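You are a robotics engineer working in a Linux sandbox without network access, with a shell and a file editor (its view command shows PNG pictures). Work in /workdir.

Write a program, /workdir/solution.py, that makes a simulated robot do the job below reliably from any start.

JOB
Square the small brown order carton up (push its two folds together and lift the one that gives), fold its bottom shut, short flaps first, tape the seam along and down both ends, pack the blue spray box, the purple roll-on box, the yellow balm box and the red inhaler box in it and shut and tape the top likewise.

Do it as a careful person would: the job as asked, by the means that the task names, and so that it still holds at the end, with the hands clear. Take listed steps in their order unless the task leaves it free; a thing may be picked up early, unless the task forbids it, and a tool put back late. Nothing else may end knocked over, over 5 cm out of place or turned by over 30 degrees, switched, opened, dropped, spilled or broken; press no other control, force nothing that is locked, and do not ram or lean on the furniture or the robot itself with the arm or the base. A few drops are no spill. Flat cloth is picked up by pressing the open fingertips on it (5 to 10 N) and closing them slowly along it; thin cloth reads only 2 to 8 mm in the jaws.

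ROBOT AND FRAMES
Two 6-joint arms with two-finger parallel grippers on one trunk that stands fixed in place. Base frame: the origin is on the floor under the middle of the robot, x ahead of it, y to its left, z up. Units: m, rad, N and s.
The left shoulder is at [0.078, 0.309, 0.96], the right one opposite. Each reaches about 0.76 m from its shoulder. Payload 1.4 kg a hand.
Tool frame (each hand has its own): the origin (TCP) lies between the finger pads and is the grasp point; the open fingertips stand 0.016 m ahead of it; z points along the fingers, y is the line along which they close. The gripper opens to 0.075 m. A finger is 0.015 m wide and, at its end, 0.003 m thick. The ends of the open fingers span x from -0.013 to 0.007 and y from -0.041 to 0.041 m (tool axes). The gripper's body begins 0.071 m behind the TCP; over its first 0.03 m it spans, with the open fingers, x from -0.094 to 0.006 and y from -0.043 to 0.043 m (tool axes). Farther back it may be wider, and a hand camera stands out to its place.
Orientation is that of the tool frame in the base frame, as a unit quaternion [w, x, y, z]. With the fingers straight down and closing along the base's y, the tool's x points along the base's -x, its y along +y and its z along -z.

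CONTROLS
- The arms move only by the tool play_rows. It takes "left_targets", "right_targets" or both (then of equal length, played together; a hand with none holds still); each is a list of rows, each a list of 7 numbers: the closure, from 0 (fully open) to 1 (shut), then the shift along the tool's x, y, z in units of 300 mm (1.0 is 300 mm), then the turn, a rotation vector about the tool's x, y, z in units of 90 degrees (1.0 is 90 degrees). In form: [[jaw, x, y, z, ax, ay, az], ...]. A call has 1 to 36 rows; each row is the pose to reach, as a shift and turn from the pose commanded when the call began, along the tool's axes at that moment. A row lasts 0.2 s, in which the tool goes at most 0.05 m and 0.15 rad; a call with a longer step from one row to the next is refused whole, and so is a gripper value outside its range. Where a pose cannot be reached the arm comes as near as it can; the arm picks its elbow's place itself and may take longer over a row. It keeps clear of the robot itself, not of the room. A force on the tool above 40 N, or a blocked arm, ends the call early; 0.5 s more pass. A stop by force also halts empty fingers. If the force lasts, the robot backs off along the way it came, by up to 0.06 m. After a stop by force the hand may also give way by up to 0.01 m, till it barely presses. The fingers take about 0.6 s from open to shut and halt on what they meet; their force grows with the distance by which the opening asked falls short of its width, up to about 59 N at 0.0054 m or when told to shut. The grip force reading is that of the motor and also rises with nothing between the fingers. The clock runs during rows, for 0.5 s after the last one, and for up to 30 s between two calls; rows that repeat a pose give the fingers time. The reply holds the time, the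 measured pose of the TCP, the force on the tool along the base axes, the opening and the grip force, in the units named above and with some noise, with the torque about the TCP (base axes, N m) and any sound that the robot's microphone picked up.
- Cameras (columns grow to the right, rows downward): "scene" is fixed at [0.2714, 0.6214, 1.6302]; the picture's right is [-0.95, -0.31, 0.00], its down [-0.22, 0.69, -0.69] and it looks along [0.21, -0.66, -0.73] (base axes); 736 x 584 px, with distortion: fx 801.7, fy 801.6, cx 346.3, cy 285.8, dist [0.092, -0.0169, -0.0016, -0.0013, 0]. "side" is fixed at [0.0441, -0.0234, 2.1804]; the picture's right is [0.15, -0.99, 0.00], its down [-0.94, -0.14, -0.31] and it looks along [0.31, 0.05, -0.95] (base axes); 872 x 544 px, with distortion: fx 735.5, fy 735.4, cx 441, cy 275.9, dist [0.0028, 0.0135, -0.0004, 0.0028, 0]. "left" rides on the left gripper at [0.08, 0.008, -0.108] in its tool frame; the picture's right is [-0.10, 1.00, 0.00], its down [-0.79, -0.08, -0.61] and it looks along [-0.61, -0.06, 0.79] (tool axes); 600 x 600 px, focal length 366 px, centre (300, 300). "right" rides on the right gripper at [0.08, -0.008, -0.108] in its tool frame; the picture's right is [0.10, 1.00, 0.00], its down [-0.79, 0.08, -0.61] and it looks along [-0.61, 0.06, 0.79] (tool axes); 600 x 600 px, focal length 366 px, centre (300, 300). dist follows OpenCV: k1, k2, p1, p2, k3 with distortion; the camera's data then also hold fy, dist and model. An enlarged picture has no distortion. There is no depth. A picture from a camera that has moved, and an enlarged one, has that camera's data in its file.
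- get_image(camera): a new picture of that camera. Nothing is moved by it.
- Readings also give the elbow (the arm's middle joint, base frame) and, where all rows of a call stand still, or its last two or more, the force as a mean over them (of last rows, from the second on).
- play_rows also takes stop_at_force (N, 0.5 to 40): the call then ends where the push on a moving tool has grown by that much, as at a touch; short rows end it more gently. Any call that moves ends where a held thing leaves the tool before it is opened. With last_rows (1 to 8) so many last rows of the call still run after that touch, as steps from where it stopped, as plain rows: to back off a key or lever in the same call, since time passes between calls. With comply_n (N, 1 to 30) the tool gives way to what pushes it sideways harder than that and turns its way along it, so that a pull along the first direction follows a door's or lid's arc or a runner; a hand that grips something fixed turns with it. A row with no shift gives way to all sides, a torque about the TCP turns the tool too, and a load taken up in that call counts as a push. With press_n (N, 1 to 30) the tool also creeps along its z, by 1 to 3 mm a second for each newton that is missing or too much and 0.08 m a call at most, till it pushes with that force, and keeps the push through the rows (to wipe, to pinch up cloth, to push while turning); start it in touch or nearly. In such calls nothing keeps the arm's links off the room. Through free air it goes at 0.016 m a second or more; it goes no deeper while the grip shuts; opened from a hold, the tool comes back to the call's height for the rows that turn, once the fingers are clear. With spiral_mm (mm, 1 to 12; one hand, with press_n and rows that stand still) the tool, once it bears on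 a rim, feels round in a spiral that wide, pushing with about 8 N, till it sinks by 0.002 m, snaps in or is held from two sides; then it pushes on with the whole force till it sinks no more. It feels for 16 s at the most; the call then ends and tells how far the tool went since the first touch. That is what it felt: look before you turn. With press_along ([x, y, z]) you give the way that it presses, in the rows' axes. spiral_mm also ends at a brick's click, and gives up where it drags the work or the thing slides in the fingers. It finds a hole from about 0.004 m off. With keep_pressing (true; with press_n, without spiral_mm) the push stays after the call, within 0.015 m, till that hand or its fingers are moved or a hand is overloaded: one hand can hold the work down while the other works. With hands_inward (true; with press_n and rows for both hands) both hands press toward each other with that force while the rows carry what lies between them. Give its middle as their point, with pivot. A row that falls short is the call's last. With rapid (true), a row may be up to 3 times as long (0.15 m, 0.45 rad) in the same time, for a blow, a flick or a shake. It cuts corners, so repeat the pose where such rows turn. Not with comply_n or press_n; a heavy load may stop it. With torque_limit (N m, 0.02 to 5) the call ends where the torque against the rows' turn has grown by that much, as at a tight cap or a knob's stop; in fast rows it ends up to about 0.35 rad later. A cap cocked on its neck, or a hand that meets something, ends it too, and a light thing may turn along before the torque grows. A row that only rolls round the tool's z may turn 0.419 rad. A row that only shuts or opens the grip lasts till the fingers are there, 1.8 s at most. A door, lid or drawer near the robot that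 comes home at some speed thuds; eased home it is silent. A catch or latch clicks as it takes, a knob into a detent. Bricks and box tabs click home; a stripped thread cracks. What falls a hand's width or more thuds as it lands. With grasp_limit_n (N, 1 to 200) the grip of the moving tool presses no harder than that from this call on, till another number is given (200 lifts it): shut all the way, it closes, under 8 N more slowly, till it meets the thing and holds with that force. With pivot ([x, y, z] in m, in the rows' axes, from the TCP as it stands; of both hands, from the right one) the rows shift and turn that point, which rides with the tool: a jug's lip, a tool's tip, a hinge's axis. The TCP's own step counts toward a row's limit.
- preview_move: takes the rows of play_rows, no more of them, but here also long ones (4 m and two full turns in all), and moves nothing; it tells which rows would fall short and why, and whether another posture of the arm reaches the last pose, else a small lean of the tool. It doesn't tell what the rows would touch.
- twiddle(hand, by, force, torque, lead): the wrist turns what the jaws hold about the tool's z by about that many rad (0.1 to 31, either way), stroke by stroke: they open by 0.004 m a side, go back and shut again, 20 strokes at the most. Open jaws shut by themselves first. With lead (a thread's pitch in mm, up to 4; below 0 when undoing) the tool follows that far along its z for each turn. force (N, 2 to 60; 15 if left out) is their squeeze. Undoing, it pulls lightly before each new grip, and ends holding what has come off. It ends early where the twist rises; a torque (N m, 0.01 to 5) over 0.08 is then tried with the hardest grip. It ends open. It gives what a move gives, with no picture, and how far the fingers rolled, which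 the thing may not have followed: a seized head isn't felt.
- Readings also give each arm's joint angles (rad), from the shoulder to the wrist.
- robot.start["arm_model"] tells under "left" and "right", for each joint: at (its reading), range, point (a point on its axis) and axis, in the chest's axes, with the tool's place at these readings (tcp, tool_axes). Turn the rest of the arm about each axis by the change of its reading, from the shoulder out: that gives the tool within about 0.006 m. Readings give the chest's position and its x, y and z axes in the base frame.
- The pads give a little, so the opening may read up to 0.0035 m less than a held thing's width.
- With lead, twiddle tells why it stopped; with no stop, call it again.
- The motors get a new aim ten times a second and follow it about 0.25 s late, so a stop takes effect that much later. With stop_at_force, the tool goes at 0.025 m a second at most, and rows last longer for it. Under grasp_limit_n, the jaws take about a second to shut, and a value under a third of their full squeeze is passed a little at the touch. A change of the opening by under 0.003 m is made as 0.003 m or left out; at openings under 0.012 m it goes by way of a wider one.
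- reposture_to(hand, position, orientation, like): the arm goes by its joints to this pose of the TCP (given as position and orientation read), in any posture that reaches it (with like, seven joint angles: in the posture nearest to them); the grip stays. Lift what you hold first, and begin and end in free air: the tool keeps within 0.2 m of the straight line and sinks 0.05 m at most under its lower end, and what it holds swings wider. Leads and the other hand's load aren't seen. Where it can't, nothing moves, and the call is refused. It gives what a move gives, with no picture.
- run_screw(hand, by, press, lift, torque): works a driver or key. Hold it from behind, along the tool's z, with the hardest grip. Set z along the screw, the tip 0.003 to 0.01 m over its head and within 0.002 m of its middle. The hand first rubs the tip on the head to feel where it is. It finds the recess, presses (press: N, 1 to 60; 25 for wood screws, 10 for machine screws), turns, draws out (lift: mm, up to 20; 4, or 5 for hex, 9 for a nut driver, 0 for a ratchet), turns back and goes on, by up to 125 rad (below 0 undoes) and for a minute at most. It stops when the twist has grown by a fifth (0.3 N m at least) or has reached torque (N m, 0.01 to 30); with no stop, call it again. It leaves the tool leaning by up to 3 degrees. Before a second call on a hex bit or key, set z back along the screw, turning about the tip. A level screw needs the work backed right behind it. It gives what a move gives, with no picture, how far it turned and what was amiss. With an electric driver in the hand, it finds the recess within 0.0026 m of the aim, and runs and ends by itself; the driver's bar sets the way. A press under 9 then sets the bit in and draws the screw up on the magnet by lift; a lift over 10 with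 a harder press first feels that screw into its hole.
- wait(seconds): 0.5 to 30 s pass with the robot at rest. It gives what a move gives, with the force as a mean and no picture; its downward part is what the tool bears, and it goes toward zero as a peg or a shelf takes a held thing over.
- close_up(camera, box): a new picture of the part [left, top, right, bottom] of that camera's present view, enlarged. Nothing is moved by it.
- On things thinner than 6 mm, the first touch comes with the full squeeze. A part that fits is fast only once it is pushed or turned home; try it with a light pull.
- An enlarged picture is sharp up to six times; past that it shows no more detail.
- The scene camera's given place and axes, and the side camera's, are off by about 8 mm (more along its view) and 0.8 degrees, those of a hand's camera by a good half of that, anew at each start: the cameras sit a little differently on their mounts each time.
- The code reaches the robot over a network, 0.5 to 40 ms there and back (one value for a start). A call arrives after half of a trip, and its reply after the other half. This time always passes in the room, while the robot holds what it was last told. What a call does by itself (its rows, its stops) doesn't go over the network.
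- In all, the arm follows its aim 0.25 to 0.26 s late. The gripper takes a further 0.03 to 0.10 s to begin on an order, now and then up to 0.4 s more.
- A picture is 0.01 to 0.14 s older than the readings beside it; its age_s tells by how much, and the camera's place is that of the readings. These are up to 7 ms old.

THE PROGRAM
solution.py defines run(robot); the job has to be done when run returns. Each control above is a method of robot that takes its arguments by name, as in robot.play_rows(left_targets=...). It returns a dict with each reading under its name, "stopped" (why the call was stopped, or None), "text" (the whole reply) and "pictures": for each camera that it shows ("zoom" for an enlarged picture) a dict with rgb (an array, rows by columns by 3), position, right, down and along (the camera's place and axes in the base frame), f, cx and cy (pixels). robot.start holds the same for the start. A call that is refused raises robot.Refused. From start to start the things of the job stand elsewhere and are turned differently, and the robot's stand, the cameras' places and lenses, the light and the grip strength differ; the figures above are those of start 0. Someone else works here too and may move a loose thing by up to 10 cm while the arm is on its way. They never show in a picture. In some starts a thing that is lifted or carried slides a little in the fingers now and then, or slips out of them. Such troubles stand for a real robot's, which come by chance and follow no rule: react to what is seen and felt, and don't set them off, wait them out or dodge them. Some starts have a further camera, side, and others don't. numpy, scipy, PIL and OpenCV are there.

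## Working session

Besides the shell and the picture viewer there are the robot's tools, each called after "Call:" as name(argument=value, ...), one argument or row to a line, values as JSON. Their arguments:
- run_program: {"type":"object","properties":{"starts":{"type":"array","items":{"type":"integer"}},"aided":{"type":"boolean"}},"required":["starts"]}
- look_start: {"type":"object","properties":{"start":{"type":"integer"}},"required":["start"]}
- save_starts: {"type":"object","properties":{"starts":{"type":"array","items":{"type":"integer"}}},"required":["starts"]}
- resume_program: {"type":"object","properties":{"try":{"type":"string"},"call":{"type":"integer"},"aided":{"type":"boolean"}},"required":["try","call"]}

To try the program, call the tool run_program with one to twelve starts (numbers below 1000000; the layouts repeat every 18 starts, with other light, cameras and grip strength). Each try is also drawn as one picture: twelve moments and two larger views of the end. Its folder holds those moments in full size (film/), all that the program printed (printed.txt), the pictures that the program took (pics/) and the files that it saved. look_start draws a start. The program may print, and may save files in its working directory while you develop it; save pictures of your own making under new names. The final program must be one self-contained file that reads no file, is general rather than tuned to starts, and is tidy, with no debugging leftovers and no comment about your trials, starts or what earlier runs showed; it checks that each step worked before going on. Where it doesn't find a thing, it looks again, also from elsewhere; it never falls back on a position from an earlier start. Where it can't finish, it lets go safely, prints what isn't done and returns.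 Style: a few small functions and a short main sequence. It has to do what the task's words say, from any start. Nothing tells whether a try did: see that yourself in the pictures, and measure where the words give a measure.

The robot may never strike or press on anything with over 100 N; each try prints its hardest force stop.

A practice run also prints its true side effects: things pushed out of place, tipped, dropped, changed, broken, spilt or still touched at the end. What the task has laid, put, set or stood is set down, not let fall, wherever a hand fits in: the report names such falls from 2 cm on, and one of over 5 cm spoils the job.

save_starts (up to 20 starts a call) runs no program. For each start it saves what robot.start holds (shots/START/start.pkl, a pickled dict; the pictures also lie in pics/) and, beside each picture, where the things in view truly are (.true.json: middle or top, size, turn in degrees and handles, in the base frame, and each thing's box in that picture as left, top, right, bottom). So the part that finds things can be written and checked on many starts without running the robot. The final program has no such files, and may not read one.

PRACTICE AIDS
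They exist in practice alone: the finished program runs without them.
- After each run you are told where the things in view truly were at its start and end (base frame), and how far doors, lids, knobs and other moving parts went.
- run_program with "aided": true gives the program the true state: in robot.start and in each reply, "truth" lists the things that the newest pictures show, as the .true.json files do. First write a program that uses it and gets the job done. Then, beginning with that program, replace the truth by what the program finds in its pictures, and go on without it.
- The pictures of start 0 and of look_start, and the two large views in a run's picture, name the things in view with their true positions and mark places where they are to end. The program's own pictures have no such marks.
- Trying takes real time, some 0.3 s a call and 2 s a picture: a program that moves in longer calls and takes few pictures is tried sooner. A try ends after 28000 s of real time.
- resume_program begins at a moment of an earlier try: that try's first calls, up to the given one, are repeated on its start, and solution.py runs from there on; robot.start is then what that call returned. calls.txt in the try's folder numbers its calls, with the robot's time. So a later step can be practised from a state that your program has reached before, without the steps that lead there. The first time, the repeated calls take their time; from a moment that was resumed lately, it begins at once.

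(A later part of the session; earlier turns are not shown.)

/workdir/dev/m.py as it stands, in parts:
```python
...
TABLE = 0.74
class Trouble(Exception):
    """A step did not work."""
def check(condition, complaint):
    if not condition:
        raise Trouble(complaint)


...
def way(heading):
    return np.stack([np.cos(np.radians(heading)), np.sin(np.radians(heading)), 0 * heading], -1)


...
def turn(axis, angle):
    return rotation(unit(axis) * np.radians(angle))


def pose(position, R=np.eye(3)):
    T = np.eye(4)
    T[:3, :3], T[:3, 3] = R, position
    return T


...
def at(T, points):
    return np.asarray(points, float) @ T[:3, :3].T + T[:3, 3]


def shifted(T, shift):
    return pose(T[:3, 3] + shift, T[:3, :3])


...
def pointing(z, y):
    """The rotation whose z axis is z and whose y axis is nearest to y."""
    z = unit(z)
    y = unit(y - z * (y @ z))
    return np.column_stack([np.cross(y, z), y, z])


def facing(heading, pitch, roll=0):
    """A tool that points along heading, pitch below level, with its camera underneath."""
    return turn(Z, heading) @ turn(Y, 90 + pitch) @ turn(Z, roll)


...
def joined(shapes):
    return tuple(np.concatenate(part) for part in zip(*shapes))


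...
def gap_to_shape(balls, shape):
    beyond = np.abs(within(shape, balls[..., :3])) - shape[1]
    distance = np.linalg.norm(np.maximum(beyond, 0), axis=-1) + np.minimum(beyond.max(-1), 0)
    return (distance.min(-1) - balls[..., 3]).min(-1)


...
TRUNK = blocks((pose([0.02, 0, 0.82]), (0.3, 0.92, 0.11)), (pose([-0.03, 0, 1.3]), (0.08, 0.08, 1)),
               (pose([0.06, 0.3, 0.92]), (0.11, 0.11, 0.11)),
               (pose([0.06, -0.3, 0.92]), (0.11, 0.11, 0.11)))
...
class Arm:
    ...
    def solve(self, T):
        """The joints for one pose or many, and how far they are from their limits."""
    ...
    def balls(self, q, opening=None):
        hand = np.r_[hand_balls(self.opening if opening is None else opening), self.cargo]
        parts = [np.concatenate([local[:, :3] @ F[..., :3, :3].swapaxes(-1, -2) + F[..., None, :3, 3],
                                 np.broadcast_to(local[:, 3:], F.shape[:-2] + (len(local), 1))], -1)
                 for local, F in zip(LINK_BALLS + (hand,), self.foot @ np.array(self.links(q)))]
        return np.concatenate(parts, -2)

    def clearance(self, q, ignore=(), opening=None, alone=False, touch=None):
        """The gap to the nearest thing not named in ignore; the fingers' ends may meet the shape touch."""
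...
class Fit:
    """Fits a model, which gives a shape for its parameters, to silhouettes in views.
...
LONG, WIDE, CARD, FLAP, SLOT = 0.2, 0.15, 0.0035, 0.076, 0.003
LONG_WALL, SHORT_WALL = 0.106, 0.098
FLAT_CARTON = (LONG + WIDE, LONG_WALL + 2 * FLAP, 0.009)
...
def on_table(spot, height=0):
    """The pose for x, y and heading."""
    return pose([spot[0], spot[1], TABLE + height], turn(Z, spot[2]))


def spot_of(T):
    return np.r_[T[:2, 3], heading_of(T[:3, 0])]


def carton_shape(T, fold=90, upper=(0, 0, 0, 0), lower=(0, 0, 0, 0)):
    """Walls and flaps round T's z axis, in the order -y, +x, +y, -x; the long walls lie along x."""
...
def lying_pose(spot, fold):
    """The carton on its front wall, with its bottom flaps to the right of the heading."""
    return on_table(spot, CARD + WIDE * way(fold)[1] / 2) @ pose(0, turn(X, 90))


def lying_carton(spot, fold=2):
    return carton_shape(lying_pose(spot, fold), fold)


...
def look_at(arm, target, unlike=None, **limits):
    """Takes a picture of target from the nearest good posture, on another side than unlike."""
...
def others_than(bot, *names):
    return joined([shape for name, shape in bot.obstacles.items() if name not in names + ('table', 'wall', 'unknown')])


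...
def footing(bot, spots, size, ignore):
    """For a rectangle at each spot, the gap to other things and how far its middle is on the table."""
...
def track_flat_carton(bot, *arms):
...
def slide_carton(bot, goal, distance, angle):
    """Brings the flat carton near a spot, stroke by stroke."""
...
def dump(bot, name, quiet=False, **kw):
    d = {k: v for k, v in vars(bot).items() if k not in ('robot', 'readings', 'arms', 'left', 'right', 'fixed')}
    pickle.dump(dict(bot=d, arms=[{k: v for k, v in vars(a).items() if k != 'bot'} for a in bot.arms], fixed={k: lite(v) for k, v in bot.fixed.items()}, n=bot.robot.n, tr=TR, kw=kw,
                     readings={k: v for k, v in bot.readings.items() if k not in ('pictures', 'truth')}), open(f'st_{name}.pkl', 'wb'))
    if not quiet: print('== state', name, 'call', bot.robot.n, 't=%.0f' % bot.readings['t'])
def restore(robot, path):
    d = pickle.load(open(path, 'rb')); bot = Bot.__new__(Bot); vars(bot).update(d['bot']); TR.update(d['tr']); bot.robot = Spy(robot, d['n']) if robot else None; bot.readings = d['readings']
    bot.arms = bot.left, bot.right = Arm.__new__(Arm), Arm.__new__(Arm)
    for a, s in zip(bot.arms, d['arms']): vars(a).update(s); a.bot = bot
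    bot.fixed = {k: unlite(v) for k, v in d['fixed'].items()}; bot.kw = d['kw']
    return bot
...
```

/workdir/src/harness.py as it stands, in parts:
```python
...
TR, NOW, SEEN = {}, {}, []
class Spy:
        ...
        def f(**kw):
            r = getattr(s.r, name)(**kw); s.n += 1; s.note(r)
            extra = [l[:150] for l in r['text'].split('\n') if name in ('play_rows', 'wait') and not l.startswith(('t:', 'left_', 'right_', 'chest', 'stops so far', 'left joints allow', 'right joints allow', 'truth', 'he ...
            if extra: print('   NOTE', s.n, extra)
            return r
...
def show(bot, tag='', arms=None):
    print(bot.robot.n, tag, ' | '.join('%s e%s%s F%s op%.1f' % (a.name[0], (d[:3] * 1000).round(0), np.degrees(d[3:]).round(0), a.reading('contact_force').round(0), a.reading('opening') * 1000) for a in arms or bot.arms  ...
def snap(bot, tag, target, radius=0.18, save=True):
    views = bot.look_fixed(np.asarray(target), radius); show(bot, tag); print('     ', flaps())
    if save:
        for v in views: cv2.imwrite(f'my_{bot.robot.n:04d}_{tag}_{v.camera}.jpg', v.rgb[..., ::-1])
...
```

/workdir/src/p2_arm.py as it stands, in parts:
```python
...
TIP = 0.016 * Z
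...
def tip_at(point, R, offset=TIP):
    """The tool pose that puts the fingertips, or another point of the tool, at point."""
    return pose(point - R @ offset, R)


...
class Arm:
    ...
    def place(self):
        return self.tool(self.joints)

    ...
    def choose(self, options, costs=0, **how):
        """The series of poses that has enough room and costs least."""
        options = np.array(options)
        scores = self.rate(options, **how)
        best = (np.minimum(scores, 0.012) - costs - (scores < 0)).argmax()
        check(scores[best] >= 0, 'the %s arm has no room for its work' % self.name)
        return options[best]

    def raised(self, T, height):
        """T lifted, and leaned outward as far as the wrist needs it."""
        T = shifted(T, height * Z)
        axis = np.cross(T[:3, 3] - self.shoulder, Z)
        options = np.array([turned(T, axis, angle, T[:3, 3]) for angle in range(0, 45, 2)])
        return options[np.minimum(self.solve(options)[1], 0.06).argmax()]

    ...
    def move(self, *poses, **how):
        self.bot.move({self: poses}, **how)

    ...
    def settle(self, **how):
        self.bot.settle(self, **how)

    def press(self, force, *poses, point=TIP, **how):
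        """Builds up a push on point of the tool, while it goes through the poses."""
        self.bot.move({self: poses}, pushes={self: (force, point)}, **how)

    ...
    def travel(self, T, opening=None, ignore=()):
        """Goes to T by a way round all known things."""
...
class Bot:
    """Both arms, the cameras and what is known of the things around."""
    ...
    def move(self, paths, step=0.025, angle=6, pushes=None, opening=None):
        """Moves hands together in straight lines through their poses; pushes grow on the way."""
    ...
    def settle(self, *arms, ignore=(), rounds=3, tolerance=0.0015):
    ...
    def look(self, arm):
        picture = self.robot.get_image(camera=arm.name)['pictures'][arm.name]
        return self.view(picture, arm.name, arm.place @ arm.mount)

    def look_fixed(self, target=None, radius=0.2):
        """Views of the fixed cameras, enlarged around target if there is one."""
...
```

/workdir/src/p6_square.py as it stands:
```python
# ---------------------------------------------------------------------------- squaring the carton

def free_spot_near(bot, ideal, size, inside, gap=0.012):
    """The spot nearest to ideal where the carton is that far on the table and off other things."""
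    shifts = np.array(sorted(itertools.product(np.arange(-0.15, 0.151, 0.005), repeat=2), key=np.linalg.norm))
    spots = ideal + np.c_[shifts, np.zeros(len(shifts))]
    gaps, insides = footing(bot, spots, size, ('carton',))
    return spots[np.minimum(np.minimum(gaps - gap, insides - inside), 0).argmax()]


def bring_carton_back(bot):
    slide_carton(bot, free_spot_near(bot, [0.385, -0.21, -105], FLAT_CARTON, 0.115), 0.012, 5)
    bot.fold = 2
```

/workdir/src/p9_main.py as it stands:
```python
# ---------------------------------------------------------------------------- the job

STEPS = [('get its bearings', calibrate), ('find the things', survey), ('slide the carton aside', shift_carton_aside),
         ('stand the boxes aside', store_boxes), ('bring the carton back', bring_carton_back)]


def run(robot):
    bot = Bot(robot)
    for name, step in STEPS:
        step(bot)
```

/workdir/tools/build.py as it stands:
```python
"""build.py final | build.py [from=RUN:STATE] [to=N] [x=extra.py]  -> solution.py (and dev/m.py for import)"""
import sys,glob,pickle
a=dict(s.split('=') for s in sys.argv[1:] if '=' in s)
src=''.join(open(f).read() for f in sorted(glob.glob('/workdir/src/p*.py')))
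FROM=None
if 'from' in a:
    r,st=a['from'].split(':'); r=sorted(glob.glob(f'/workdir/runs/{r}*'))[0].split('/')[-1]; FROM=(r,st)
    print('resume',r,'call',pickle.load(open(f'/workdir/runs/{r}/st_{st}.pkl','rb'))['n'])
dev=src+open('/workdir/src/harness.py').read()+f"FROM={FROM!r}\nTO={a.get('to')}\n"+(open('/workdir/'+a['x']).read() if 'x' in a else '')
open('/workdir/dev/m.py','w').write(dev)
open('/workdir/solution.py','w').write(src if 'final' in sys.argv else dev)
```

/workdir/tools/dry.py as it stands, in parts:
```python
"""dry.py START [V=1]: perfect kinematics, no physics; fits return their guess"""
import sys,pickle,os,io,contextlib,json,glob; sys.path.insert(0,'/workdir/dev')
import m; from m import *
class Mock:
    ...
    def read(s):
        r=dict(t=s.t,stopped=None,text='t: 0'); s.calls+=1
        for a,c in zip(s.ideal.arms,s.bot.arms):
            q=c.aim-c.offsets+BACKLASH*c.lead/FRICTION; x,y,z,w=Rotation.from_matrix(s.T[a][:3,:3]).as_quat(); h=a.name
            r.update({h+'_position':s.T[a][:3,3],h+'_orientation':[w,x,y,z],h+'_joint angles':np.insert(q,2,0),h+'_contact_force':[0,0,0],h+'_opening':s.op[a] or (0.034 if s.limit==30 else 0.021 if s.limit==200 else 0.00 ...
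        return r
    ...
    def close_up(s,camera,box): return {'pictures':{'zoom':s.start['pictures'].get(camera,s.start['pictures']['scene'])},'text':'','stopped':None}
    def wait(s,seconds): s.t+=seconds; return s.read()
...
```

```bash
cd /workdir && cat >> src/p6_square.py <<'EOF'

def front_wall(bot):
    """The frame on the table under the middle of the wall that the carton lies on."""
    return on_table(bot.places['carton']) @ pose(-WIDE / 2 * way(bot.fold)[0] * X)


def put_lying_carton(bot, spot, fold):
    bot.places['carton'], bot.fold, bot.obstacles['carton'] = spot, fold, lying_carton(spot, fold)


def track_lying_carton(bot, *arms):
    """Finds where the carton lies on its front wall, and how far it is open."""
    front, fits = front_wall(bot), []
    middle = at(front, 0.05 * Z)
    views = [bot.look(arm) for arm in arms] + bot.look_fixed(middle, 0.28)
    for wider in (False, True):
        if wider:
            views.append(look_at(bot.right, middle, distances=(0.33, 0.45), slopes=(35, 80)))
        for change in ((0, 25, -25, 50, -50) if wider else (0,)):
            fold = np.clip(bot.fold + change, 5, 130)
            spot = spot_of(front @ pose(WIDE / 2 * way(fold)[0] * X))
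            fits.append(Fit(lambda x: lying_carton(x[:3], x[3]), np.r_[spot, fold], [0.02, 0.02, 8, 15], views,
                            ('brown',), 0.05 if wider else 0.03, others_than(bot, 'carton')))
        fit = max(fits, key=lambda fit: fit.support)
        if fit.quality > 0.55 and fit.support > 80 and (fit.doubt < [0.002, 0.002, 1, 2]).all():
            return put_lying_carton(bot, fit.x[:3], fit.x[3])
    raise Trouble('the lying carton is not clearly seen')


def right_wall_point(fold, radius):
    """A point of the right wall, in the front wall's frame."""
    return LONG / 2 * X + CARD * Z + radius * way(fold)[[0, 2, 1]]


def fold_grips(bot):
    """Tool poses with one corner of the shut fingertips at each fold; the right one rises with it."""
    front, folds, paths = front_wall(bot), (2, 10, 20, 30, 45, 60, 70, 80), {}
    opened = carton_shape(front @ pose([WIDE / 2 * way(75)[0], 0, 0]) @ pose(-TABLE * Z) @ lying_pose([0, 0, 0], 75), 75)
    for arm, leans, points in ((bot.left, (-45, -38), [-LONG / 2 * X]),
                               (bot.right, (30, 22), [right_wall_point(fold, WIDE) for fold in folds])):
        choices = list(itertools.product(leans, (15, -15, 30, -30), (0, 12, 22) if arm.side > 0 else (12, 22)))
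        options = [[front @ tip_at(point, turn(Z, spin) @ turn(Y, lean) @ facing(90, 90 - tilt)) for point in points]
                   for lean, spin, tilt in choices]
        costs = [1e-4 * (abs(lean - leans[0]) + abs(spin) + tilt) for lean, spin, tilt in choices]
        paths[arm] = arm.choose(options, costs, ignore=('carton', 'table'), opening=0,
                                touch=joined([bot.obstacles['table']] + [opened] * (arm.side < 0)))
    return paths[bot.left][0], dict(zip(folds, paths[bot.right]))


def push_folds(bot, height):
    """Pushes the folds together and lifts the right one; its fingertip starts at height."""
    left, right = bot.arms
    for distance in (0.07, 0.04):
        (stop, lifts), u = fold_grips(bot), front_wall(bot)[:3, 0]
        left.travel(left.raised(shifted(stop, -0.015 * u), distance), 0)
        right.travel(right.raised(shifted(lifts[2], 0.015 * u), distance), 0)
        if distance > 0.05:
            track_flat_carton(bot, *bot.arms)
    beside = {left: shifted(stop, -0.015 * u), right: shifted(lifts[2], 0.015 * u - right_wall_point(2, WIDE)[2] * Z)}
    bot.move({arm: [shifted(T, 0.012 * Z)] for arm, T in beside.items()})
    bot.settle(left, right)
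    bot.move({arm: [shifted(T, -0.002 * Z)] for arm, T in beside.items()}, step=0.003,
             pushes={arm: (-3 * Z, TIP) for arm in bot.arms})
    stop = shifted(stop, (left.place - stop)[2, 3] * Z)
    lifts = {fold: shifted(T, (right.place[2, 3] + height - lifts[2][2, 3]) * Z) for fold, T in lifts.items()}
    bot.move({left: [shifted(stop, -0.008 * u)], right: [shifted(lifts[2], 0.015 * u), shifted(lifts[2], 0.008 * u)]},
             step=0.003, pushes={left: (-2 * Z, TIP), right: (0 * Z, TIP)})
    right.settle(tolerance=0.0007)

    def push(fold, force):
        bot.move({left: [stop], right: [lifts[fold]]}, step=0.005, angle=3, pushes={
            left: (force * u - 3 * Z, TIP), right: (-force * (u + np.tan(np.radians(0.55 * (fold - 2))) * Z), TIP)})

    for fold, force in ((2, 3), (2, 8), (2, 13), (2, 18), (10, 19), (20, 17), (30, 13)):
        push(fold, force)
    gives = np.linalg.norm(at(right.place, TIP) - at(left.place, TIP)) < LONG + WIDE - 0.002
    for fold, force in ((45, 9), (60, 7), (70, 6), (80, 5)) if gives else ((20, 13), (10, 13), (2, 8)):
        push(fold, force)
    if gives:
        bot.wait(4)
        for fold, force in ((70, 3), (60, 2), (45, 1)):
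            push(fold, force)
    away = {left: shifted(stop, -0.04 * u + 0.003 * Z), right: shifted(right.goal, 0.05 * u)}
    bot.move({arm: [T, arm.raised(T, 0.06)] for arm, T in away.items()}, step=0.012,
             pushes={arm: (0 * Z, TIP) for arm in bot.arms})
    put_lying_carton(bot, spot_of(front_wall(bot) @ pose(WIDE / 2 * way(35 * gives)[0] * X)), 35 if gives else 2)


def pin_front_flap(bot):
    """The left fingertips hold the lying carton down, just inside its mouth."""
    arm, front, (poses, halves) = bot.left, front_wall(bot), bot.obstacles['carton']
    choices = list(itertools.product((-0.05, -0.03, -0.01, 0.01), (55, 45, 35), (90, 70, 50), (90, 60)))
    pins = [tip_at([x, -LONG_WALL / 2 - FLAP + 0.012, CARD], facing(heading, pitch, roll)) for x, pitch, heading, roll in choices]
    options = [[front @ shifted(T, shift) for shift in (0.04 * (Z - Y), 0.012 * (Z - Y), 0.005 * Z)] for T in pins]
    costs = [0.06 * abs(x + 0.05) + 1e-4 * (55 - pitch) + 3e-5 * (180 - heading - roll) for x, pitch, heading, roll in choices]
    bot.obstacles['carton'] = poses[3:], halves[3:]
    path = arm.choose(options, costs, ignore=('table',), opening=0, touch=bot.obstacles['table'])
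    bot.obstacles['carton'] = poses, halves
    arm.travel(path[0], 0)
    arm.settle(rounds=1)
    arm.move(*path[1:], step=0.008)
    arm.settle(rounds=1)
    arm.press(-13 * Z, shifted(path[-1], -0.005 * Z), step=0.003)
    return path


def overfold(bot, seconds):
    """Folds the walls far past square and holds them, since their creases spring back."""
    arm, front = bot.right, front_wall(bot)
    folds = np.linspace(max(bot.fold, 40) - 12, 140, 8)
    points = [right_wall_point(fold, 0.122) + 0.02 * Y + 0.006 * way(fold - 90)[[0, 2, 1]] for fold in folds]
    points.insert(0, np.array([LONG / 2 + WIDE * way(min(bot.fold, 90))[0] + 0.025, 0.02, points[0][2]]))
    choices = list(itertools.product((30, 20, 40), (10, 0, 20, 30), (90, 70, 110)))
    options = [[front @ tip_at(point, turn(Y, lean) @ facing(heading, 90 - tilt)) for point in points]
               for lean, tilt, heading in choices]
    path = arm.choose(options, [1e-4 * (abs(lean - 30) + abs(tilt - 10) + abs(heading - 90)) for lean, tilt, heading in choices],
                      ignore=('carton',), opening=0, alone=False)
    arm.travel(path[0], 0)
    arm.move(*path[1:], step=0.008)
    arm.press(4 * front[:3, :3] @ way(225)[[0, 2, 1]])
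    for _ in range(int(np.ceil(seconds / 30))):
        bot.wait(seconds / np.ceil(seconds / 30))
    back = [T for T, fold in zip(path[1:], folds) if fold > 60][::-1]
    arm.press(0 * Z)
    arm.move(*back, step=0.012)
    arm.move(arm.raised(shifted(back[-1], 0.03 * front[:3, 0]), 0.03))
    put_lying_carton(bot, spot_of(front), 90)


def square_carton(bot):
    for height in (0.008, 0.0095, 0.007, 0.011):
        if bot.fold < 15:
            push_folds(bot, height)
            track_lying_carton(bot, *bot.arms)
    check(bot.fold > 15, 'the folds of the carton do not give')
    path = pin_front_flap(bot)
    for seconds in (15, 30, 60, 120):
        overfold(bot, seconds)
        bot.wait(3)
        track_lying_carton(bot, bot.right)
        if bot.fold > 87:
            break
    bot.left.press(0 * Z)
    bot.left.move(*path[::-1], step=0.012)
    check(82 < bot.fold < 98, 'the carton does not stay square')

EOF
python3 - <<'EOF'
s=open('/workdir/src/p9_main.py').read()
s=s.replace("('bring the carton back', bring_carton_back)]","('bring the carton back', bring_carton_back),\n         ('square the carton', square_carton)]")
open('/workdir/src/p9_main.py','w').write(s)
s=open('/workdir/src/harness.py').read()
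s+='''
def after(name, f):
    g = globals()[name]
    def h(*a, **k):
        r = g(*a, **k); f(*a, **k); return r
    h.__name__ = name; globals()[name] = h
def _ly(bot, *a):
    k = NOW.get('carton') or TR.get('carton'); w = NOW.get('left wall') or NOW.get('right wall') or {}
    if k: print('  %d lying: fold %.1f (true %s) err' % (bot.robot.n, bot.fold, w.get('now')), ((spot_of(front_wall(bot)) - np.r_[k['centre'][:2], k['yaw']]) * [1000, 1000, 1]).round(0), 'at', bot.places['carton'])
after('track_lying_carton', _ly)
'''
open('/workdir/src/harness.py','w').write(s)
EOF
cat > x/a.py <<'EOF'
_mv = Bot.move
def mv(self, paths, **k):
    _mv(self, paths, **k)
    if sys._getframe(1).f_code.co_name == 'push':
        self.robot.close_up(camera='scene', box=[300, 200, 500, 360]); f = sys._getframe(1).f_locals
        print(f['fold'], f['force'], 'true', NOW.get('left wall', {}).get('now'), NOW.get('carton', {}).get('tilt'), 'D %.3f' % np.linalg.norm(at(self.right.place, TIP) - at(self.left.place, TIP)), end=' '); show(self)
Bot.move = mv
after('pin_front_flap', lambda bot: snap(bot, 'pin', front_wall(bot)[:3, 3], 0.25))
EOF
python3 tools/build.py from=063_start3:5 x=x/a.py && V=1 python3 tools/dry.py 3 | cut -c1-250 | tail -12
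```

```text
resume 063_start3 call 350
45 9 true None None D 0.325 377  l e[0 0 0][0 0 0] F[0 0 0] op4.0 | r e[0 0 0][-0 -0 0] F[0 0 0] op4.0
60 7 true None None D 0.305 379  l e[0 0 0][0 0 0] F[0 0 0] op4.0 | r e[0 0 0][ 0 -0 0] F[0 0 0] op4.0
70 6 true None None D 0.289 381  l e[0 0 0][0 0 0] F[0 0 0] op4.0 | r e[0 0 0][0 0 0] F[0 0 0] op4.0
80 5 true None None D 0.272 383  l e[0 0 0][0 0 0] F[0 0 0] op4.0 | r e[0 0 0][0 0 0] F[0 0 0] op4.0
70 3 true None None D 0.289 386  l e[0 0 0][0 0 0] F[0 0 0] op4.0 | r e[0 0 0][0 0 0] F[0 0 0] op4.0
60 2 true None None D 0.305 388  l e[0 0 0][0 0 0] F[0 0 0] op4.0 | r e[0 0 0][0 0 0] F[0 0 0] op4.0
45 1 true None None D 0.325 390  l e[0 0 0][0 0 0] F[0 0 0] op4.0 | r e[0 0 0][0 0 0] F[0 0 0] op4.0
  395 lying: fold 35.0 (true None) err [ 31.  51. -10.] at [   0.356   -0.191 -102.685]
FAILED at call 395 ['square_carton:1565', 'h:1678', 'pin_front_flap:1526', 'choose:307', 'check:25'] Trouble('the left arm has no room for its work')
== state fail call 395 t=52

t=52 calls=23 {'arms': (0.177, ['push_folds:1484']), 'trunkL': (0.031, ['mv:1688']), 'trunkR': (0.036, ['mv:1688']), 'roomL': (0.981, ['mv:1688']), 'roomR': (0.208, ['mv:1688'])}
```

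```bash
cd /workdir && cat > /tmp/t.py <<'EOF'
import sys; sys.path.insert(0,'/workdir/dev')
from m import *
bot=restore(None,'/tmp/mock/3/st_fail.pkl')
arm, front = bot.left, front_wall(bot)
for fold in (25,35,45,60):
  put_lying_carton(bot, spot_of(front @ pose(WIDE / 2 * way(fold)[0] * X)), fold); poses,halves=bot.obstacles['carton']
  print('fold',fold)
  for x in (-0.05,0,0.03):
   for pitch,heading,roll in ((55,90,90),(45,90,90),(35,90,90),(45,70,90),(35,50,90),(45,50,90),(45,50,60),(45,50,120)):
    T=tip_at([x, -LONG_WALL / 2 - FLAP + 0.012, CARD], facing(heading, pitch, roll))
    P=np.array([front @ shifted(T, shift) for shift in (0.04 * (Z - Y), 0.012 * (Z - Y), 0.005 * Z)])
    q,room=arm.solve(P); B=arm.balls(q,0)
    if fold==35: print(x,pitch,heading,roll,'room',room.round(2),'trunk',gap_to_shape(B,TRUNK).round(3),'carton',gap_to_shape(B,(poses[3:],halves[3:])).round(3),'self',arm.clearance(q,ignore=tuple(set(bot.obstacles)-{'wall'}),opening=0,alone=True).round(3))
EOF
python3 /tmp/t.py
```

```text
fold 25
fold 35
-0.05 55 90 90 room [1.   1.01 1.02] trunk [-0.045 -0.032 -0.034] carton [ 0.028  0.006 -0.003] self [-0.045 -0.032 -0.034]
-0.05 45 90 90 room [0.82 0.84 0.86] trunk [-0.06  -0.047 -0.051] carton [0.029 0.009 0.002] self [-0.06  -0.047 -0.051]
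-0.05 35 90 90 room [0.65 0.67 0.69] trunk [-0.075 -0.065 -0.072] carton [0.029 0.012 0.007] self [-0.075 -0.065 -0.072]
-0.05 45 70 90 room [0.7  0.74 0.76] trunk [-0.06  -0.054 -0.051] carton [0.029 0.008 0.001] self [-0.06  -0.054 -0.051]
-0.05 35 50 90 room [0.38 0.45 0.45] trunk [-0.075 -0.063 -0.059] carton [0.029 0.008 0.002] self [-0.075 -0.063 -0.059]
-0.05 45 50 90 room [0.49 0.54 0.57] trunk [-0.06  -0.051 -0.046] carton [ 0.028  0.006 -0.001] self [-0.06  -0.051 -0.046]
-0.05 45 50 60 room [0.54 0.59 0.62] trunk [-0.042 -0.037 -0.03 ] carton [ 0.028  0.004 -0.004] self [-0.042 -0.037 -0.03 ]
-0.05 45 50 120 room [0.3  0.23 0.2 ] trunk [-0.068 -0.057 -0.053] carton [0.029 0.008 0.002] self [-0.068 -0.057 -0.053]
0 55 90 90 room [0.99 1.   1.01] trunk [-0.045 -0.043 -0.034] carton [0.034 0.018 0.007] self [-0.045 -0.043 -0.034]
0 45 90 90 room [0.81 0.83 0.84] trunk [-0.06  -0.058 -0.051] carton [0.035 0.026 0.019] self [-0.06  -0.058 -0.051]
0 35 90 90 room [0.64 0.66 0.67] trunk [-0.075 -0.071 -0.072] carton [0.035 0.032 0.028] self [-0.075 -0.071 -0.072]
0 45 70 90 room [0.93 0.96 0.98] trunk [-0.06  -0.064 -0.053] carton [0.034 0.023 0.016] self [-0.06  -0.064 -0.053]
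0 35 50 90 room [0.58 0.64 0.62] trunk [-0.075 -0.065 -0.069] carton [0.034 0.023 0.015] self [-0.075 -0.065 -0.069]
0 45 50 90 room [0.69 0.74 0.76] trunk [-0.06  -0.062 -0.051] carton [0.034 0.018 0.01 ] self [-0.06  -0.062 -0.051]
0 45 50 60 room [0.74 0.79 0.81] trunk [-0.045 -0.048 -0.036] carton [0.033 0.014 0.005] self [-0.045 -0.048 -0.036]
0 45 50 120 room [0.35 0.29 0.26] trunk [-0.068 -0.06  -0.062] carton [0.035 0.022 0.015] self [-0.068 -0.06  -0.062]
0.03 55 90 90 room [0.95 0.93 0.9 ] trunk [-0.045 -0.05  -0.038] carton [0.036 0.019 0.007] self [-0.045 -0.05  -0.038]
0.03 45 90 90 room [0.81 0.82 0.83] trunk [-0.06  -0.064 -0.053] carton [0.042 0.031 0.02 ] self [-0.06  -0.064 -0.053]
0.03 35 90 90 room [0.63 0.65 0.66] trunk [-0.075 -0.078 -0.072] carton [0.045 0.041 0.034] self [-0.075 -0.078 -0.072]
0.03 45 70 90 room [0.95 0.98 1.  ] trunk [-0.06  -0.065 -0.057] carton [0.041 0.031 0.021] self [-0.06  -0.065 -0.057]
0.03 35 50 90 room [0.71 0.74 0.72] trunk [-0.075 -0.065 -0.069] carton [0.043 0.031 0.024] self [-0.075 -0.065 -0.069]
0.03 45 50 90 room [0.82 0.83 0.81] trunk [-0.06  -0.064 -0.057] carton [0.04  0.025 0.016] self [-0.06  -0.064 -0.057]
0.03 45 50 60 room [0.87 0.92 0.94] trunk [-0.052 -0.055 -0.043] carton [0.038 0.02  0.011] self [-0.052 -0.055 -0.043]
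0.03 45 50 120 room [0.37 0.31 0.29] trunk [-0.068 -0.066 -0.063] carton [0.043 0.031 0.023] self [-0.068 -0.066 -0.063]
fold 45
fold 60
```

```bash
cd /workdir && cat > /tmp/t.py <<'EOF'
import sys; sys.path.insert(0,'/workdir/dev')
from m import *
print(np.load('/workdir/dev/col.npy')[80:])
bot=restore(None,'/tmp/mock/3/st_fail.pkl')
arm=bot.left
for fx,fy,hd in ((0.40,-0.14,-90),(0.381,-0.14,-105),(0.40,-0.14,-80),(0.40,-0.08,-90),(0.42,-0.14,-90)):
  front=on_table([fx,fy,hd]); shapes=[]
  for fold in (35,90,135):
    poses,halves=lying_carton(spot_of(front @ pose(WIDE / 2 * way(fold)[0] * X)), fold); shapes.append((poses[3:],halves[3:]))
  sh=joined(shapes); res=[]
  for x,pitch,heading,roll in itertools.product((-0.05,-0.02,0.01,0.04),(35,45,55,62,70),(90,70,50,35),(0,30,60,90,120,-30)):
    T=tip_at([x, -LONG_WALL / 2 - FLAP + 0.010, CARD], facing(heading, pitch, roll))
    P=np.array([front @ shifted(T, shift) for shift in (0.03 * Z -0.02* Y, 0.005 * Z)])
    q,room=arm.solve(P); B=arm.balls(q,0); a,b=gap_to_shape(B,TRUNK).min(),gap_to_shape(B,sh).min()
    res.append((round(min(a,b,room.min()/10),3),round(a,3),round(b,3),x,pitch,heading,roll))
  print(fx,fy,hd); [print('   ',*r) for r in sorted(res)[::-1][:4]]
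EOF
python3 /tmp/t.py
```

```text
[ 0.168  0.862  0.504 -0.032  0.022  0.06   0.969]
0.4 -0.14 -90
    -0.003 -0.003 0.001 0.01 62 90 90
    -0.003 -0.003 -0.001 0.04 62 90 90
    -0.006 0.009 -0.006 0.01 70 90 90
    -0.007 -0.007 -0.0 0.01 55 70 60
0.381 -0.14 -105
    -0.005 -0.001 -0.005 -0.05 45 50 30
    -0.008 -0.008 -0.004 -0.05 35 35 30
    -0.009 -0.009 -0.005 -0.02 45 50 30
    -0.012 0.009 -0.012 -0.05 55 50 30
0.4 -0.14 -80
    -0.002 -0.002 0.0 0.04 55 50 60
    -0.003 0.008 -0.003 0.04 62 50 60
    -0.005 0.001 -0.005 0.01 70 70 90
    -0.005 -0.005 0.0 0.04 62 70 90
0.4 -0.08 -90
    -0.003 -0.003 0.001 0.01 62 90 90
    -0.003 -0.003 -0.001 0.04 62 90 90
    -0.006 0.009 -0.006 0.01 70 90 90
    -0.007 -0.007 -0.0 0.01 55 70 60
0.42 -0.14 -90
    0.001 0.017 0.001 0.01 62 90 90
    -0.0 0.012 -0.0 0.01 55 70 60
    0.0 0.003 0.0 0.04 55 50 60
    -0.001 -0.001 0.006 0.01 55 90 90
```

```bash
cd /workdir && cat > /tmp/t.py <<'EOF'
import sys; sys.path.insert(0,'/workdir/dev')
from m import *
bot=restore(None,'/tmp/mock/3/st_fail.pkl')
arm=bot.left
bot.obstacles={'wall':bot.obstacles['wall']}
def G(x,g,pitch,depth,flip,back=0):
    # carton frame: x=u, y=up (back wall at +y), z=toward the mouth
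    z=-Z*np.cos(np.radians(g))+X*np.sin(np.radians(g)); R=pointing(z*np.cos(np.radians(pitch))-Y*np.sin(np.radians(pitch)),flip*Y)
    return pose(np.array([x,0.0768,LONG_WALL/2+FLAP-depth])-back*R[:,2],R)
for cx,cy,hd in itertools.product((0.36,0.385,0.41),(-0.08,-0.14,-0.2),(-90,-105,-120)):
  K=lying_pose([cx,cy,hd],90); poses,halves=carton_shape(K); keep=[i for i in range(12) if i!=7]; sh=(poses[keep],halves[keep]); res=[]
  for x,g,pitch,flip in itertools.product((-0.02,0.01,0.04),(25,38,50,60),(0,12,20),(1,-1)):
    P=np.array([K@G(x,g,pitch,0.03,flip,b) for b in (0,0.06)])
    q,room=arm.solve(P); B=arm.balls(q,0.04); a,b=arm.clearance(q,opening=0.04,alone=True).min(),gap_to_shape(B,sh).min()
    res.append((round(min(a,b,room.min()/10),3),round(a,3),round(b,3),x,g,pitch,flip))
  print(cx,cy,hd,*[' '.join(map(str,r))+' |' for r in sorted(res)[::-1][:2]])
EOF
python3 /tmp/t.py
```

```text
Traceback (most recent call last):
  File "/tmp/t.py", line 5, in <module>
    bot.obstacles={'wall':bot.obstacles['wall']}
                          ~~~~~~~~~~~~~^^^^^^^^
KeyError: 'wall'
```

```bash
cd /workdir && sed -i "s/bot.obstacles={'wall':bot.obstacles\['wall'\]}/print(list(bot.obstacles)); bot.obstacles={'table':bot.obstacles['table']}/" /tmp/t.py && python3 /tmp/t.py
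```

```text
['table', 'leaflet', 'gun', 'red', 'yellow', 'purple', 'blue', 'carton']
0.36 -0.08 -90 0.005 0.015 0.005 0.04 38 20 -1 | 0.003 0.022 0.003 0.04 50 20 -1 |
0.36 -0.08 -105 0.011 0.011 0.021 0.04 25 20 -1 | 0.005 0.021 0.005 0.04 38 20 -1 |
0.36 -0.08 -120 0.011 0.02 0.021 0.04 25 20 -1 | 0.009 0.019 0.009 -0.02 60 12 1 |
0.36 -0.14 -90 0.005 0.015 0.005 0.04 38 20 -1 | 0.003 0.022 0.003 0.04 50 20 -1 |
0.36 -0.14 -105 0.011 0.011 0.021 0.04 25 20 -1 | 0.005 0.021 0.005 0.04 38 20 -1 |
0.36 -0.14 -120 0.021 0.023 0.021 0.04 25 20 -1 | 0.011 0.021 0.011 -0.02 60 20 1 |
0.36 -0.2 -90 0.003 0.016 0.003 0.04 50 20 -1 | -0.001 0.031 -0.001 0.04 60 20 -1 |
0.36 -0.2 -105 0.011 0.011 0.021 0.04 25 20 -1 | 0.005 0.021 0.005 0.04 38 20 -1 |
0.36 -0.2 -120 0.021 0.023 0.021 0.04 25 20 -1 | 0.011 0.021 0.011 -0.02 60 20 1 |
0.385 -0.08 -90 0.005 0.024 0.005 0.04 38 20 -1 | 0.003 0.033 0.003 0.04 50 20 -1 |
0.385 -0.08 -105 0.021 0.023 0.021 0.04 25 20 -1 | 0.011 0.016 0.011 -0.02 60 20 1 |
0.385 -0.08 -120 0.017 0.031 0.021 0.04 25 20 -1 | 0.017 0.021 0.027 0.01 50 20 1 |
0.385 -0.14 -90 0.005 0.024 0.005 0.04 38 20 -1 | 0.003 0.033 0.003 0.04 50 20 -1 |
0.385 -0.14 -105 0.021 0.023 0.021 0.04 25 20 -1 | 0.011 0.016 0.011 -0.02 60 20 1 |
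0.385 -0.14 -120 0.025 0.034 0.025 -0.02 50 20 1 | 0.022 0.022 0.03 -0.02 38 20 1 |
0.385 -0.2 -90 0.005 0.018 0.005 0.04 38 20 -1 | 0.003 0.032 0.003 0.04 50 20 -1 |
0.385 -0.2 -105 0.021 0.023 0.021 0.04 25 20 -1 | 0.011 0.016 0.011 -0.02 60 20 1 |
0.385 -0.2 -120 0.025 0.034 0.025 -0.02 50 20 1 | 0.024 0.025 0.024 -0.02 50 12 1 |
0.41 -0.08 -90 0.018 0.018 0.027 0.01 60 20 1 | 0.018 0.018 0.024 0.04 60 20 1 |
0.41 -0.08 -105 0.025 0.031 0.027 0.01 60 20 1 | 0.024 0.024 0.024 0.04 60 20 1 |
0.41 -0.08 -120 0.024 0.029 0.024 0.04 50 20 1 | 0.021 0.039 0.021 0.04 25 20 -1 |
0.41 -0.14 -90 0.018 0.018 0.027 0.01 60 20 1 | 0.018 0.018 0.024 0.04 60 20 1 |
0.41 -0.14 -105 0.027 0.031 0.027 0.01 60 20 1 | 0.025 0.026 0.025 -0.02 50 20 1 |
0.41 -0.14 -120 0.03 0.038 0.03 -0.02 38 20 1 | 0.027 0.043 0.027 0.01 50 20 1 |
0.41 -0.2 -90 0.018 0.018 0.027 0.01 60 20 1 | 0.018 0.018 0.024 0.04 60 20 1 |
0.41 -0.2 -105 0.027 0.031 0.027 0.01 60 20 1 | 0.025 0.026 0.025 -0.02 50 20 1 |
0.41 -0.2 -120 0.03 0.038 0.03 -0.02 38 20 1 | 0.027 0.043 0.027 0.01 50 20 1 |
```

```bash
cd /workdir && cat > src/p6_square.py <<'EOF'
# ---------------------------------------------------------------------------- squaring the carton

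def free_spot_near(bot, ideal, size, inside, gap=0.012):
    """The spot nearest to ideal where the carton is that far on the table and off other things."""
    shifts = np.array(sorted(itertools.product(np.arange(-0.15, 0.151, 0.005), repeat=2), key=np.linalg.norm))
    spots = ideal + np.c_[shifts, np.zeros(len(shifts))]
    gaps, insides = footing(bot, spots, size, ('carton',))
    return spots[np.minimum(np.minimum(gaps - gap, insides - inside), 0).argmax()]


def bring_carton_back(bot):
    slide_carton(bot, free_spot_near(bot, [0.385, -0.21, -105], FLAT_CARTON, 0.115), 0.012, 5)
    bot.fold = 2


def front_wall(bot):
    """The frame on the table under the middle of the wall that the carton lies on."""
    return on_table(bot.places['carton']) @ pose(-WIDE / 2 * way(bot.fold)[0] * X)


def lying_spot(front, fold):
    return spot_of(front @ pose(WIDE / 2 * way(fold)[0] * X))


def put_lying_carton(bot, spot, fold):
    bot.places['carton'], bot.fold, bot.obstacles['carton'] = spot, fold, lying_carton(spot, fold)


def track_lying_carton(bot, *arms):
    """Finds where the carton lies on its front wall, and how far it is open."""
    front, fits = front_wall(bot), []
    middle = at(front, 0.05 * Z)
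    views = [bot.look(arm) for arm in arms] + bot.look_fixed(middle, 0.28)
    for wider in (False, True):
        if wider:
            views.append(look_at(bot.right, middle, distances=(0.33, 0.45), slopes=(35, 80)))
        for fold in (5, 30, 55, 80, 105) if wider else (bot.fold,):
            fits.append(Fit(lambda x: lying_carton(x[:3], x[3]), np.r_[lying_spot(front, fold), fold], [0.02, 0.02, 8, 15],
                            views, ('brown',), 0.05 if wider else 0.03, others_than(bot, 'carton')))
        fit = max(fits, key=lambda fit: fit.support)
        if fit.quality > 0.55 and fit.support > 80 and (fit.doubt < [0.002, 0.002, 1, 2]).all():
            return put_lying_carton(bot, fit.x[:3], fit.x[3])
    raise Trouble('the lying carton is not clearly seen')


def right_fold(fold):
    """Where the right fold is in the front wall's frame."""
    return LONG / 2 * X + CARD * Z + WIDE * way(fold)[[0, 2, 1]]


def fold_tool(arm, front, points, leans, spins, offset=TIP, opening=0, touch=()):
    """Poses that bring the fingertips to points, leaning away from the carton."""
    choices = list(itertools.product(leans, spins, (0, 12, 22, 32) if arm.side > 0 else (12, 22)))
    options = [[front @ tip_at(point, turn(Z, spin) @ turn(Y, lean) @ facing(90, 90 - tilt), offset) for point in points]
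               for lean, spin, tilt in choices]
    costs = [1e-4 * (abs(lean - leans[0]) + abs(spin) + tilt) for lean, spin, tilt in choices]
    return arm.choose(options, costs, ignore=('carton', 'table'), opening=opening,
                      touch=joined([arm.bot.obstacles['table'], *touch]))


def feel_table(arm, T, outward):
    """Brings the fingertips down on the table a little outward of T; gives T at the height felt."""
    beside = shifted(T, 0.015 * outward)
    arm.travel(arm.raised(shifted(beside, 0.01 * outward), 0.035), 0)
    arm.move(shifted(beside, 0.012 * Z))
    arm.settle()
    arm.press(-3 * Z, shifted(beside, -0.002 * Z), step=0.003)
    return shifted(T, (arm.place - T)[2, 3] * Z)


def back_left_fold(bot):
    """The left fingertips become a stop for the left fold."""
    front = front_wall(bot)
    leaning = lying_carton(lying_spot(front, 103), 103)
    stop = fold_tool(bot.left, front, [-LONG / 2 * X], (-52, -47), (15, -15, 30, -30), touch=[leaning])[0]
    stop = feel_table(bot.left, stop, -front[:3, 0])
    bot.left.press(-2 * Z, shifted(stop, -0.006 * front[:3, 0]), step=0.003)
    return stop


def push_folds(bot, height):
    """Pushes the folds together and lifts the right one, whose fingertip starts at height."""
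    (left, right), front, folds = bot.arms, front_wall(bot), (2, 10, 20, 30, 45, 60)
    u, lifts = front[:3, 0], fold_tool(right, front, [right_fold(fold) for fold in folds], (30, 22), (15, -15, 30, -30))
    stop = back_left_fold(bot)
    level = feel_table(right, shifted(lifts[0], -right_fold(2)[2] * Z), u)
    lifts = {fold: shifted(T, ((level - lifts[0])[2, 3] + height) * Z) for fold, T in zip(folds, lifts)}
    right.press(0 * Z, shifted(lifts[2], 0.015 * u), shifted(lifts[2], 0.008 * u), step=0.003)
    right.settle(tolerance=0.0007)

    def push(fold, force):
        bot.move({left: [stop], right: [lifts[fold]]}, step=0.005, angle=3, pushes={
            left: (force * u - 3 * Z, TIP), right: (-force * (u + np.tan(np.radians(0.55 * (fold - 2))) * Z), TIP)})

    for fold, force in ((2, 3), (2, 8), (2, 13), (2, 18), (10, 19), (20, 17), (30, 13)):
        push(fold, force)
    gives = np.linalg.norm(at(right.place, TIP) - at(left.place, TIP)) < LONG + WIDE - 0.002
    for fold, force in ((45, 9), (60, 7), (45, 3)) if gives else ((20, 13), (10, 13), (2, 8)):
        push(fold, force)
    away = {left: shifted(stop, -0.04 * u + 0.003 * Z), right: shifted(right.goal, 0.06 * u)}
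    bot.move({arm: [T, arm.raised(T, 0.06)] for arm, T in away.items()}, step=0.012,
             pushes={arm: (0 * Z, TIP) for arm in bot.arms})
    put_lying_carton(bot, lying_spot(front, 25 if gives else 2), 25 if gives else 2)


def overfold(bot, seconds):
    """Takes the walls far past square and holds them there, since their creases spring back.

    The right fingers straddle the right fold. Past square they press it down, and the left
    hand gets out of the way.
    """
    (left, right), front, opening = bot.arms, front_wall(bot), 0.02
    folds = [bot.fold] + [fold for fold in (40, 55, 70, 85) if fold > bot.fold + 5] + [100, 112, 124, 135]
    points = [right_fold(fold) - 0.018 * X + (CARD + np.interp(fold, (60, 90), (0.004, 0))) * Z for fold in folds]
    upper_tip = TIP + opening / 2 * Y
    path = fold_tool(right, front, points, (30, 38, 22), (0, 15, -15), upper_tip, opening)
    u, stop = front[:3, 0], back_left_fold(bot)
    right.travel(shifted(path[0], 0.02 * u + 0.03 * Z), opening)
    right.move(shifted(path[0], 0.01 * u + 0.002 * Z), step=0.008)
    right.settle()
    for fold, T in zip(folds, path):
        inward, down = np.interp(fold, (85, 100, 112), (4, 3, 2)), np.interp(fold, (70, 100), (0, 9))
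        backing = (stop, inward * u - 3 * Z) if fold < 105 else (shifted(stop, -0.002 * (fold - 85) * u + 0.006 * Z), 0 * Z)
        bot.move({left: [backing[0]], right: [T]}, step=0.006,
                 pushes={left: (backing[1], TIP), right: (-inward * u - down * Z, upper_tip)})
    left.move(left.raised(shifted(left.goal, -0.04 * u), 0.08))
    for _ in range(seconds // 10):
        bot.wait(10)
    right.press(0 * Z, *path[-2:-5:-1], point=upper_tip, step=0.01)
    right.move(right.raised(shifted(path[-4], 0.05 * u), 0.04), step=0.012)
    put_lying_carton(bot, lying_spot(front, 85), 85)


def square_carton(bot):
    heights, times = [0.008, 0.0095, 0.007, 0.011], [20, 40, 80, 120, 120]
    while bot.fold < 87 and heights and times:
        if bot.fold < 10:
            push_folds(bot, heights.pop(0))
        else:
            overfold(bot, times.pop(0))
        bot.wait(2)
        track_lying_carton(bot, *bot.arms)
    check(82 < bot.fold < 98, 'the carton does not stay square')

EOF
cat > x/a.py <<'EOF'
_mv = Bot.move
def mv(self, paths, **k):
    _mv(self, paths, **k); f = sys._getframe(1)
    if f.f_code.co_name in ('push', 'overfold') and not (f.f_code.co_name == 'push' and f.f_locals['fold'] == 2):
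        self.robot.close_up(camera='scene', box=[300, 200, 500, 360]); f = f.f_locals
        print(round(f['fold']), 'true', NOW.get('left wall', {}).get('now'), NOW.get('carton', {}).get('tilt'), 'D %.3f' % np.linalg.norm(at(self.right.place, TIP) - at(self.left.place, TIP)), end=' '); show(self)
Bot.move = mv
_of = overfold; N = []
def overfold(bot, s):
    N.append(1); check(len(N) < 3, 'enough'); dump(bot, 'o%d' % len(N)); _of(bot, s)
EOF
python3 tools/build.py from=063_start3:5 x=x/a.py && V=1 python3 tools/dry.py 3 | cut -c1-250 | tail -12
```

```text
resume 063_start3 call 350
  414 lying: fold 85.0 (true None) err [ 31.  51. -10.] at [   0.368   -0.137 -102.685]
== state o2 call 414 t=102
85 true None None D 0.255 422  l e[0 0 0][0 0 0] F[0 0 0] op4.0 | r e[0 0 0][0 0 0] F[0 0 0] op20.0
100 true None None D 0.224 424  l e[0 0 0][0 0 0] F[0 0 0] op4.0 | r e[ 0 -0 0][-0 -0 0] F[0 0 0] op20.0
112 true None None D 0.233 426  l e[0 0 0][0 0 0] F[0 0 0] op4.0 | r e[-0 0 0][-0 -0 0] F[0 0 0] op20.0
124 true None None D 0.222 428  l e[0 0 0][0 0 0] F[0 0 0] op4.0 | r e[0 0 0][0 0 0] F[0 0 0] op20.0
135 true None None D 0.212 430  l e[0 0 0][0 0 0] F[0 0 0] op4.0 | r e[0 0 0][0 0 0] F[0 0 0] op20.0
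  442 lying: fold 85.0 (true None) err [ 31.  51. -10.] at [   0.368   -0.137 -102.685]
FAILED at call 442 ['square_carton:1555', 'overfold:1679', 'check:25'] Trouble('enough')
== state fail call 442 t=169

t=169 calls=60 {'arms': (0.199, ['mv:1672']), 'trunkL': (0.027, ['mv:1672']), 'trunkR': (0.036, ['mv:1672']), 'roomL': (0.577, ['mv:1672']), 'roomR': (0.191, ['mv:1672'])}
```

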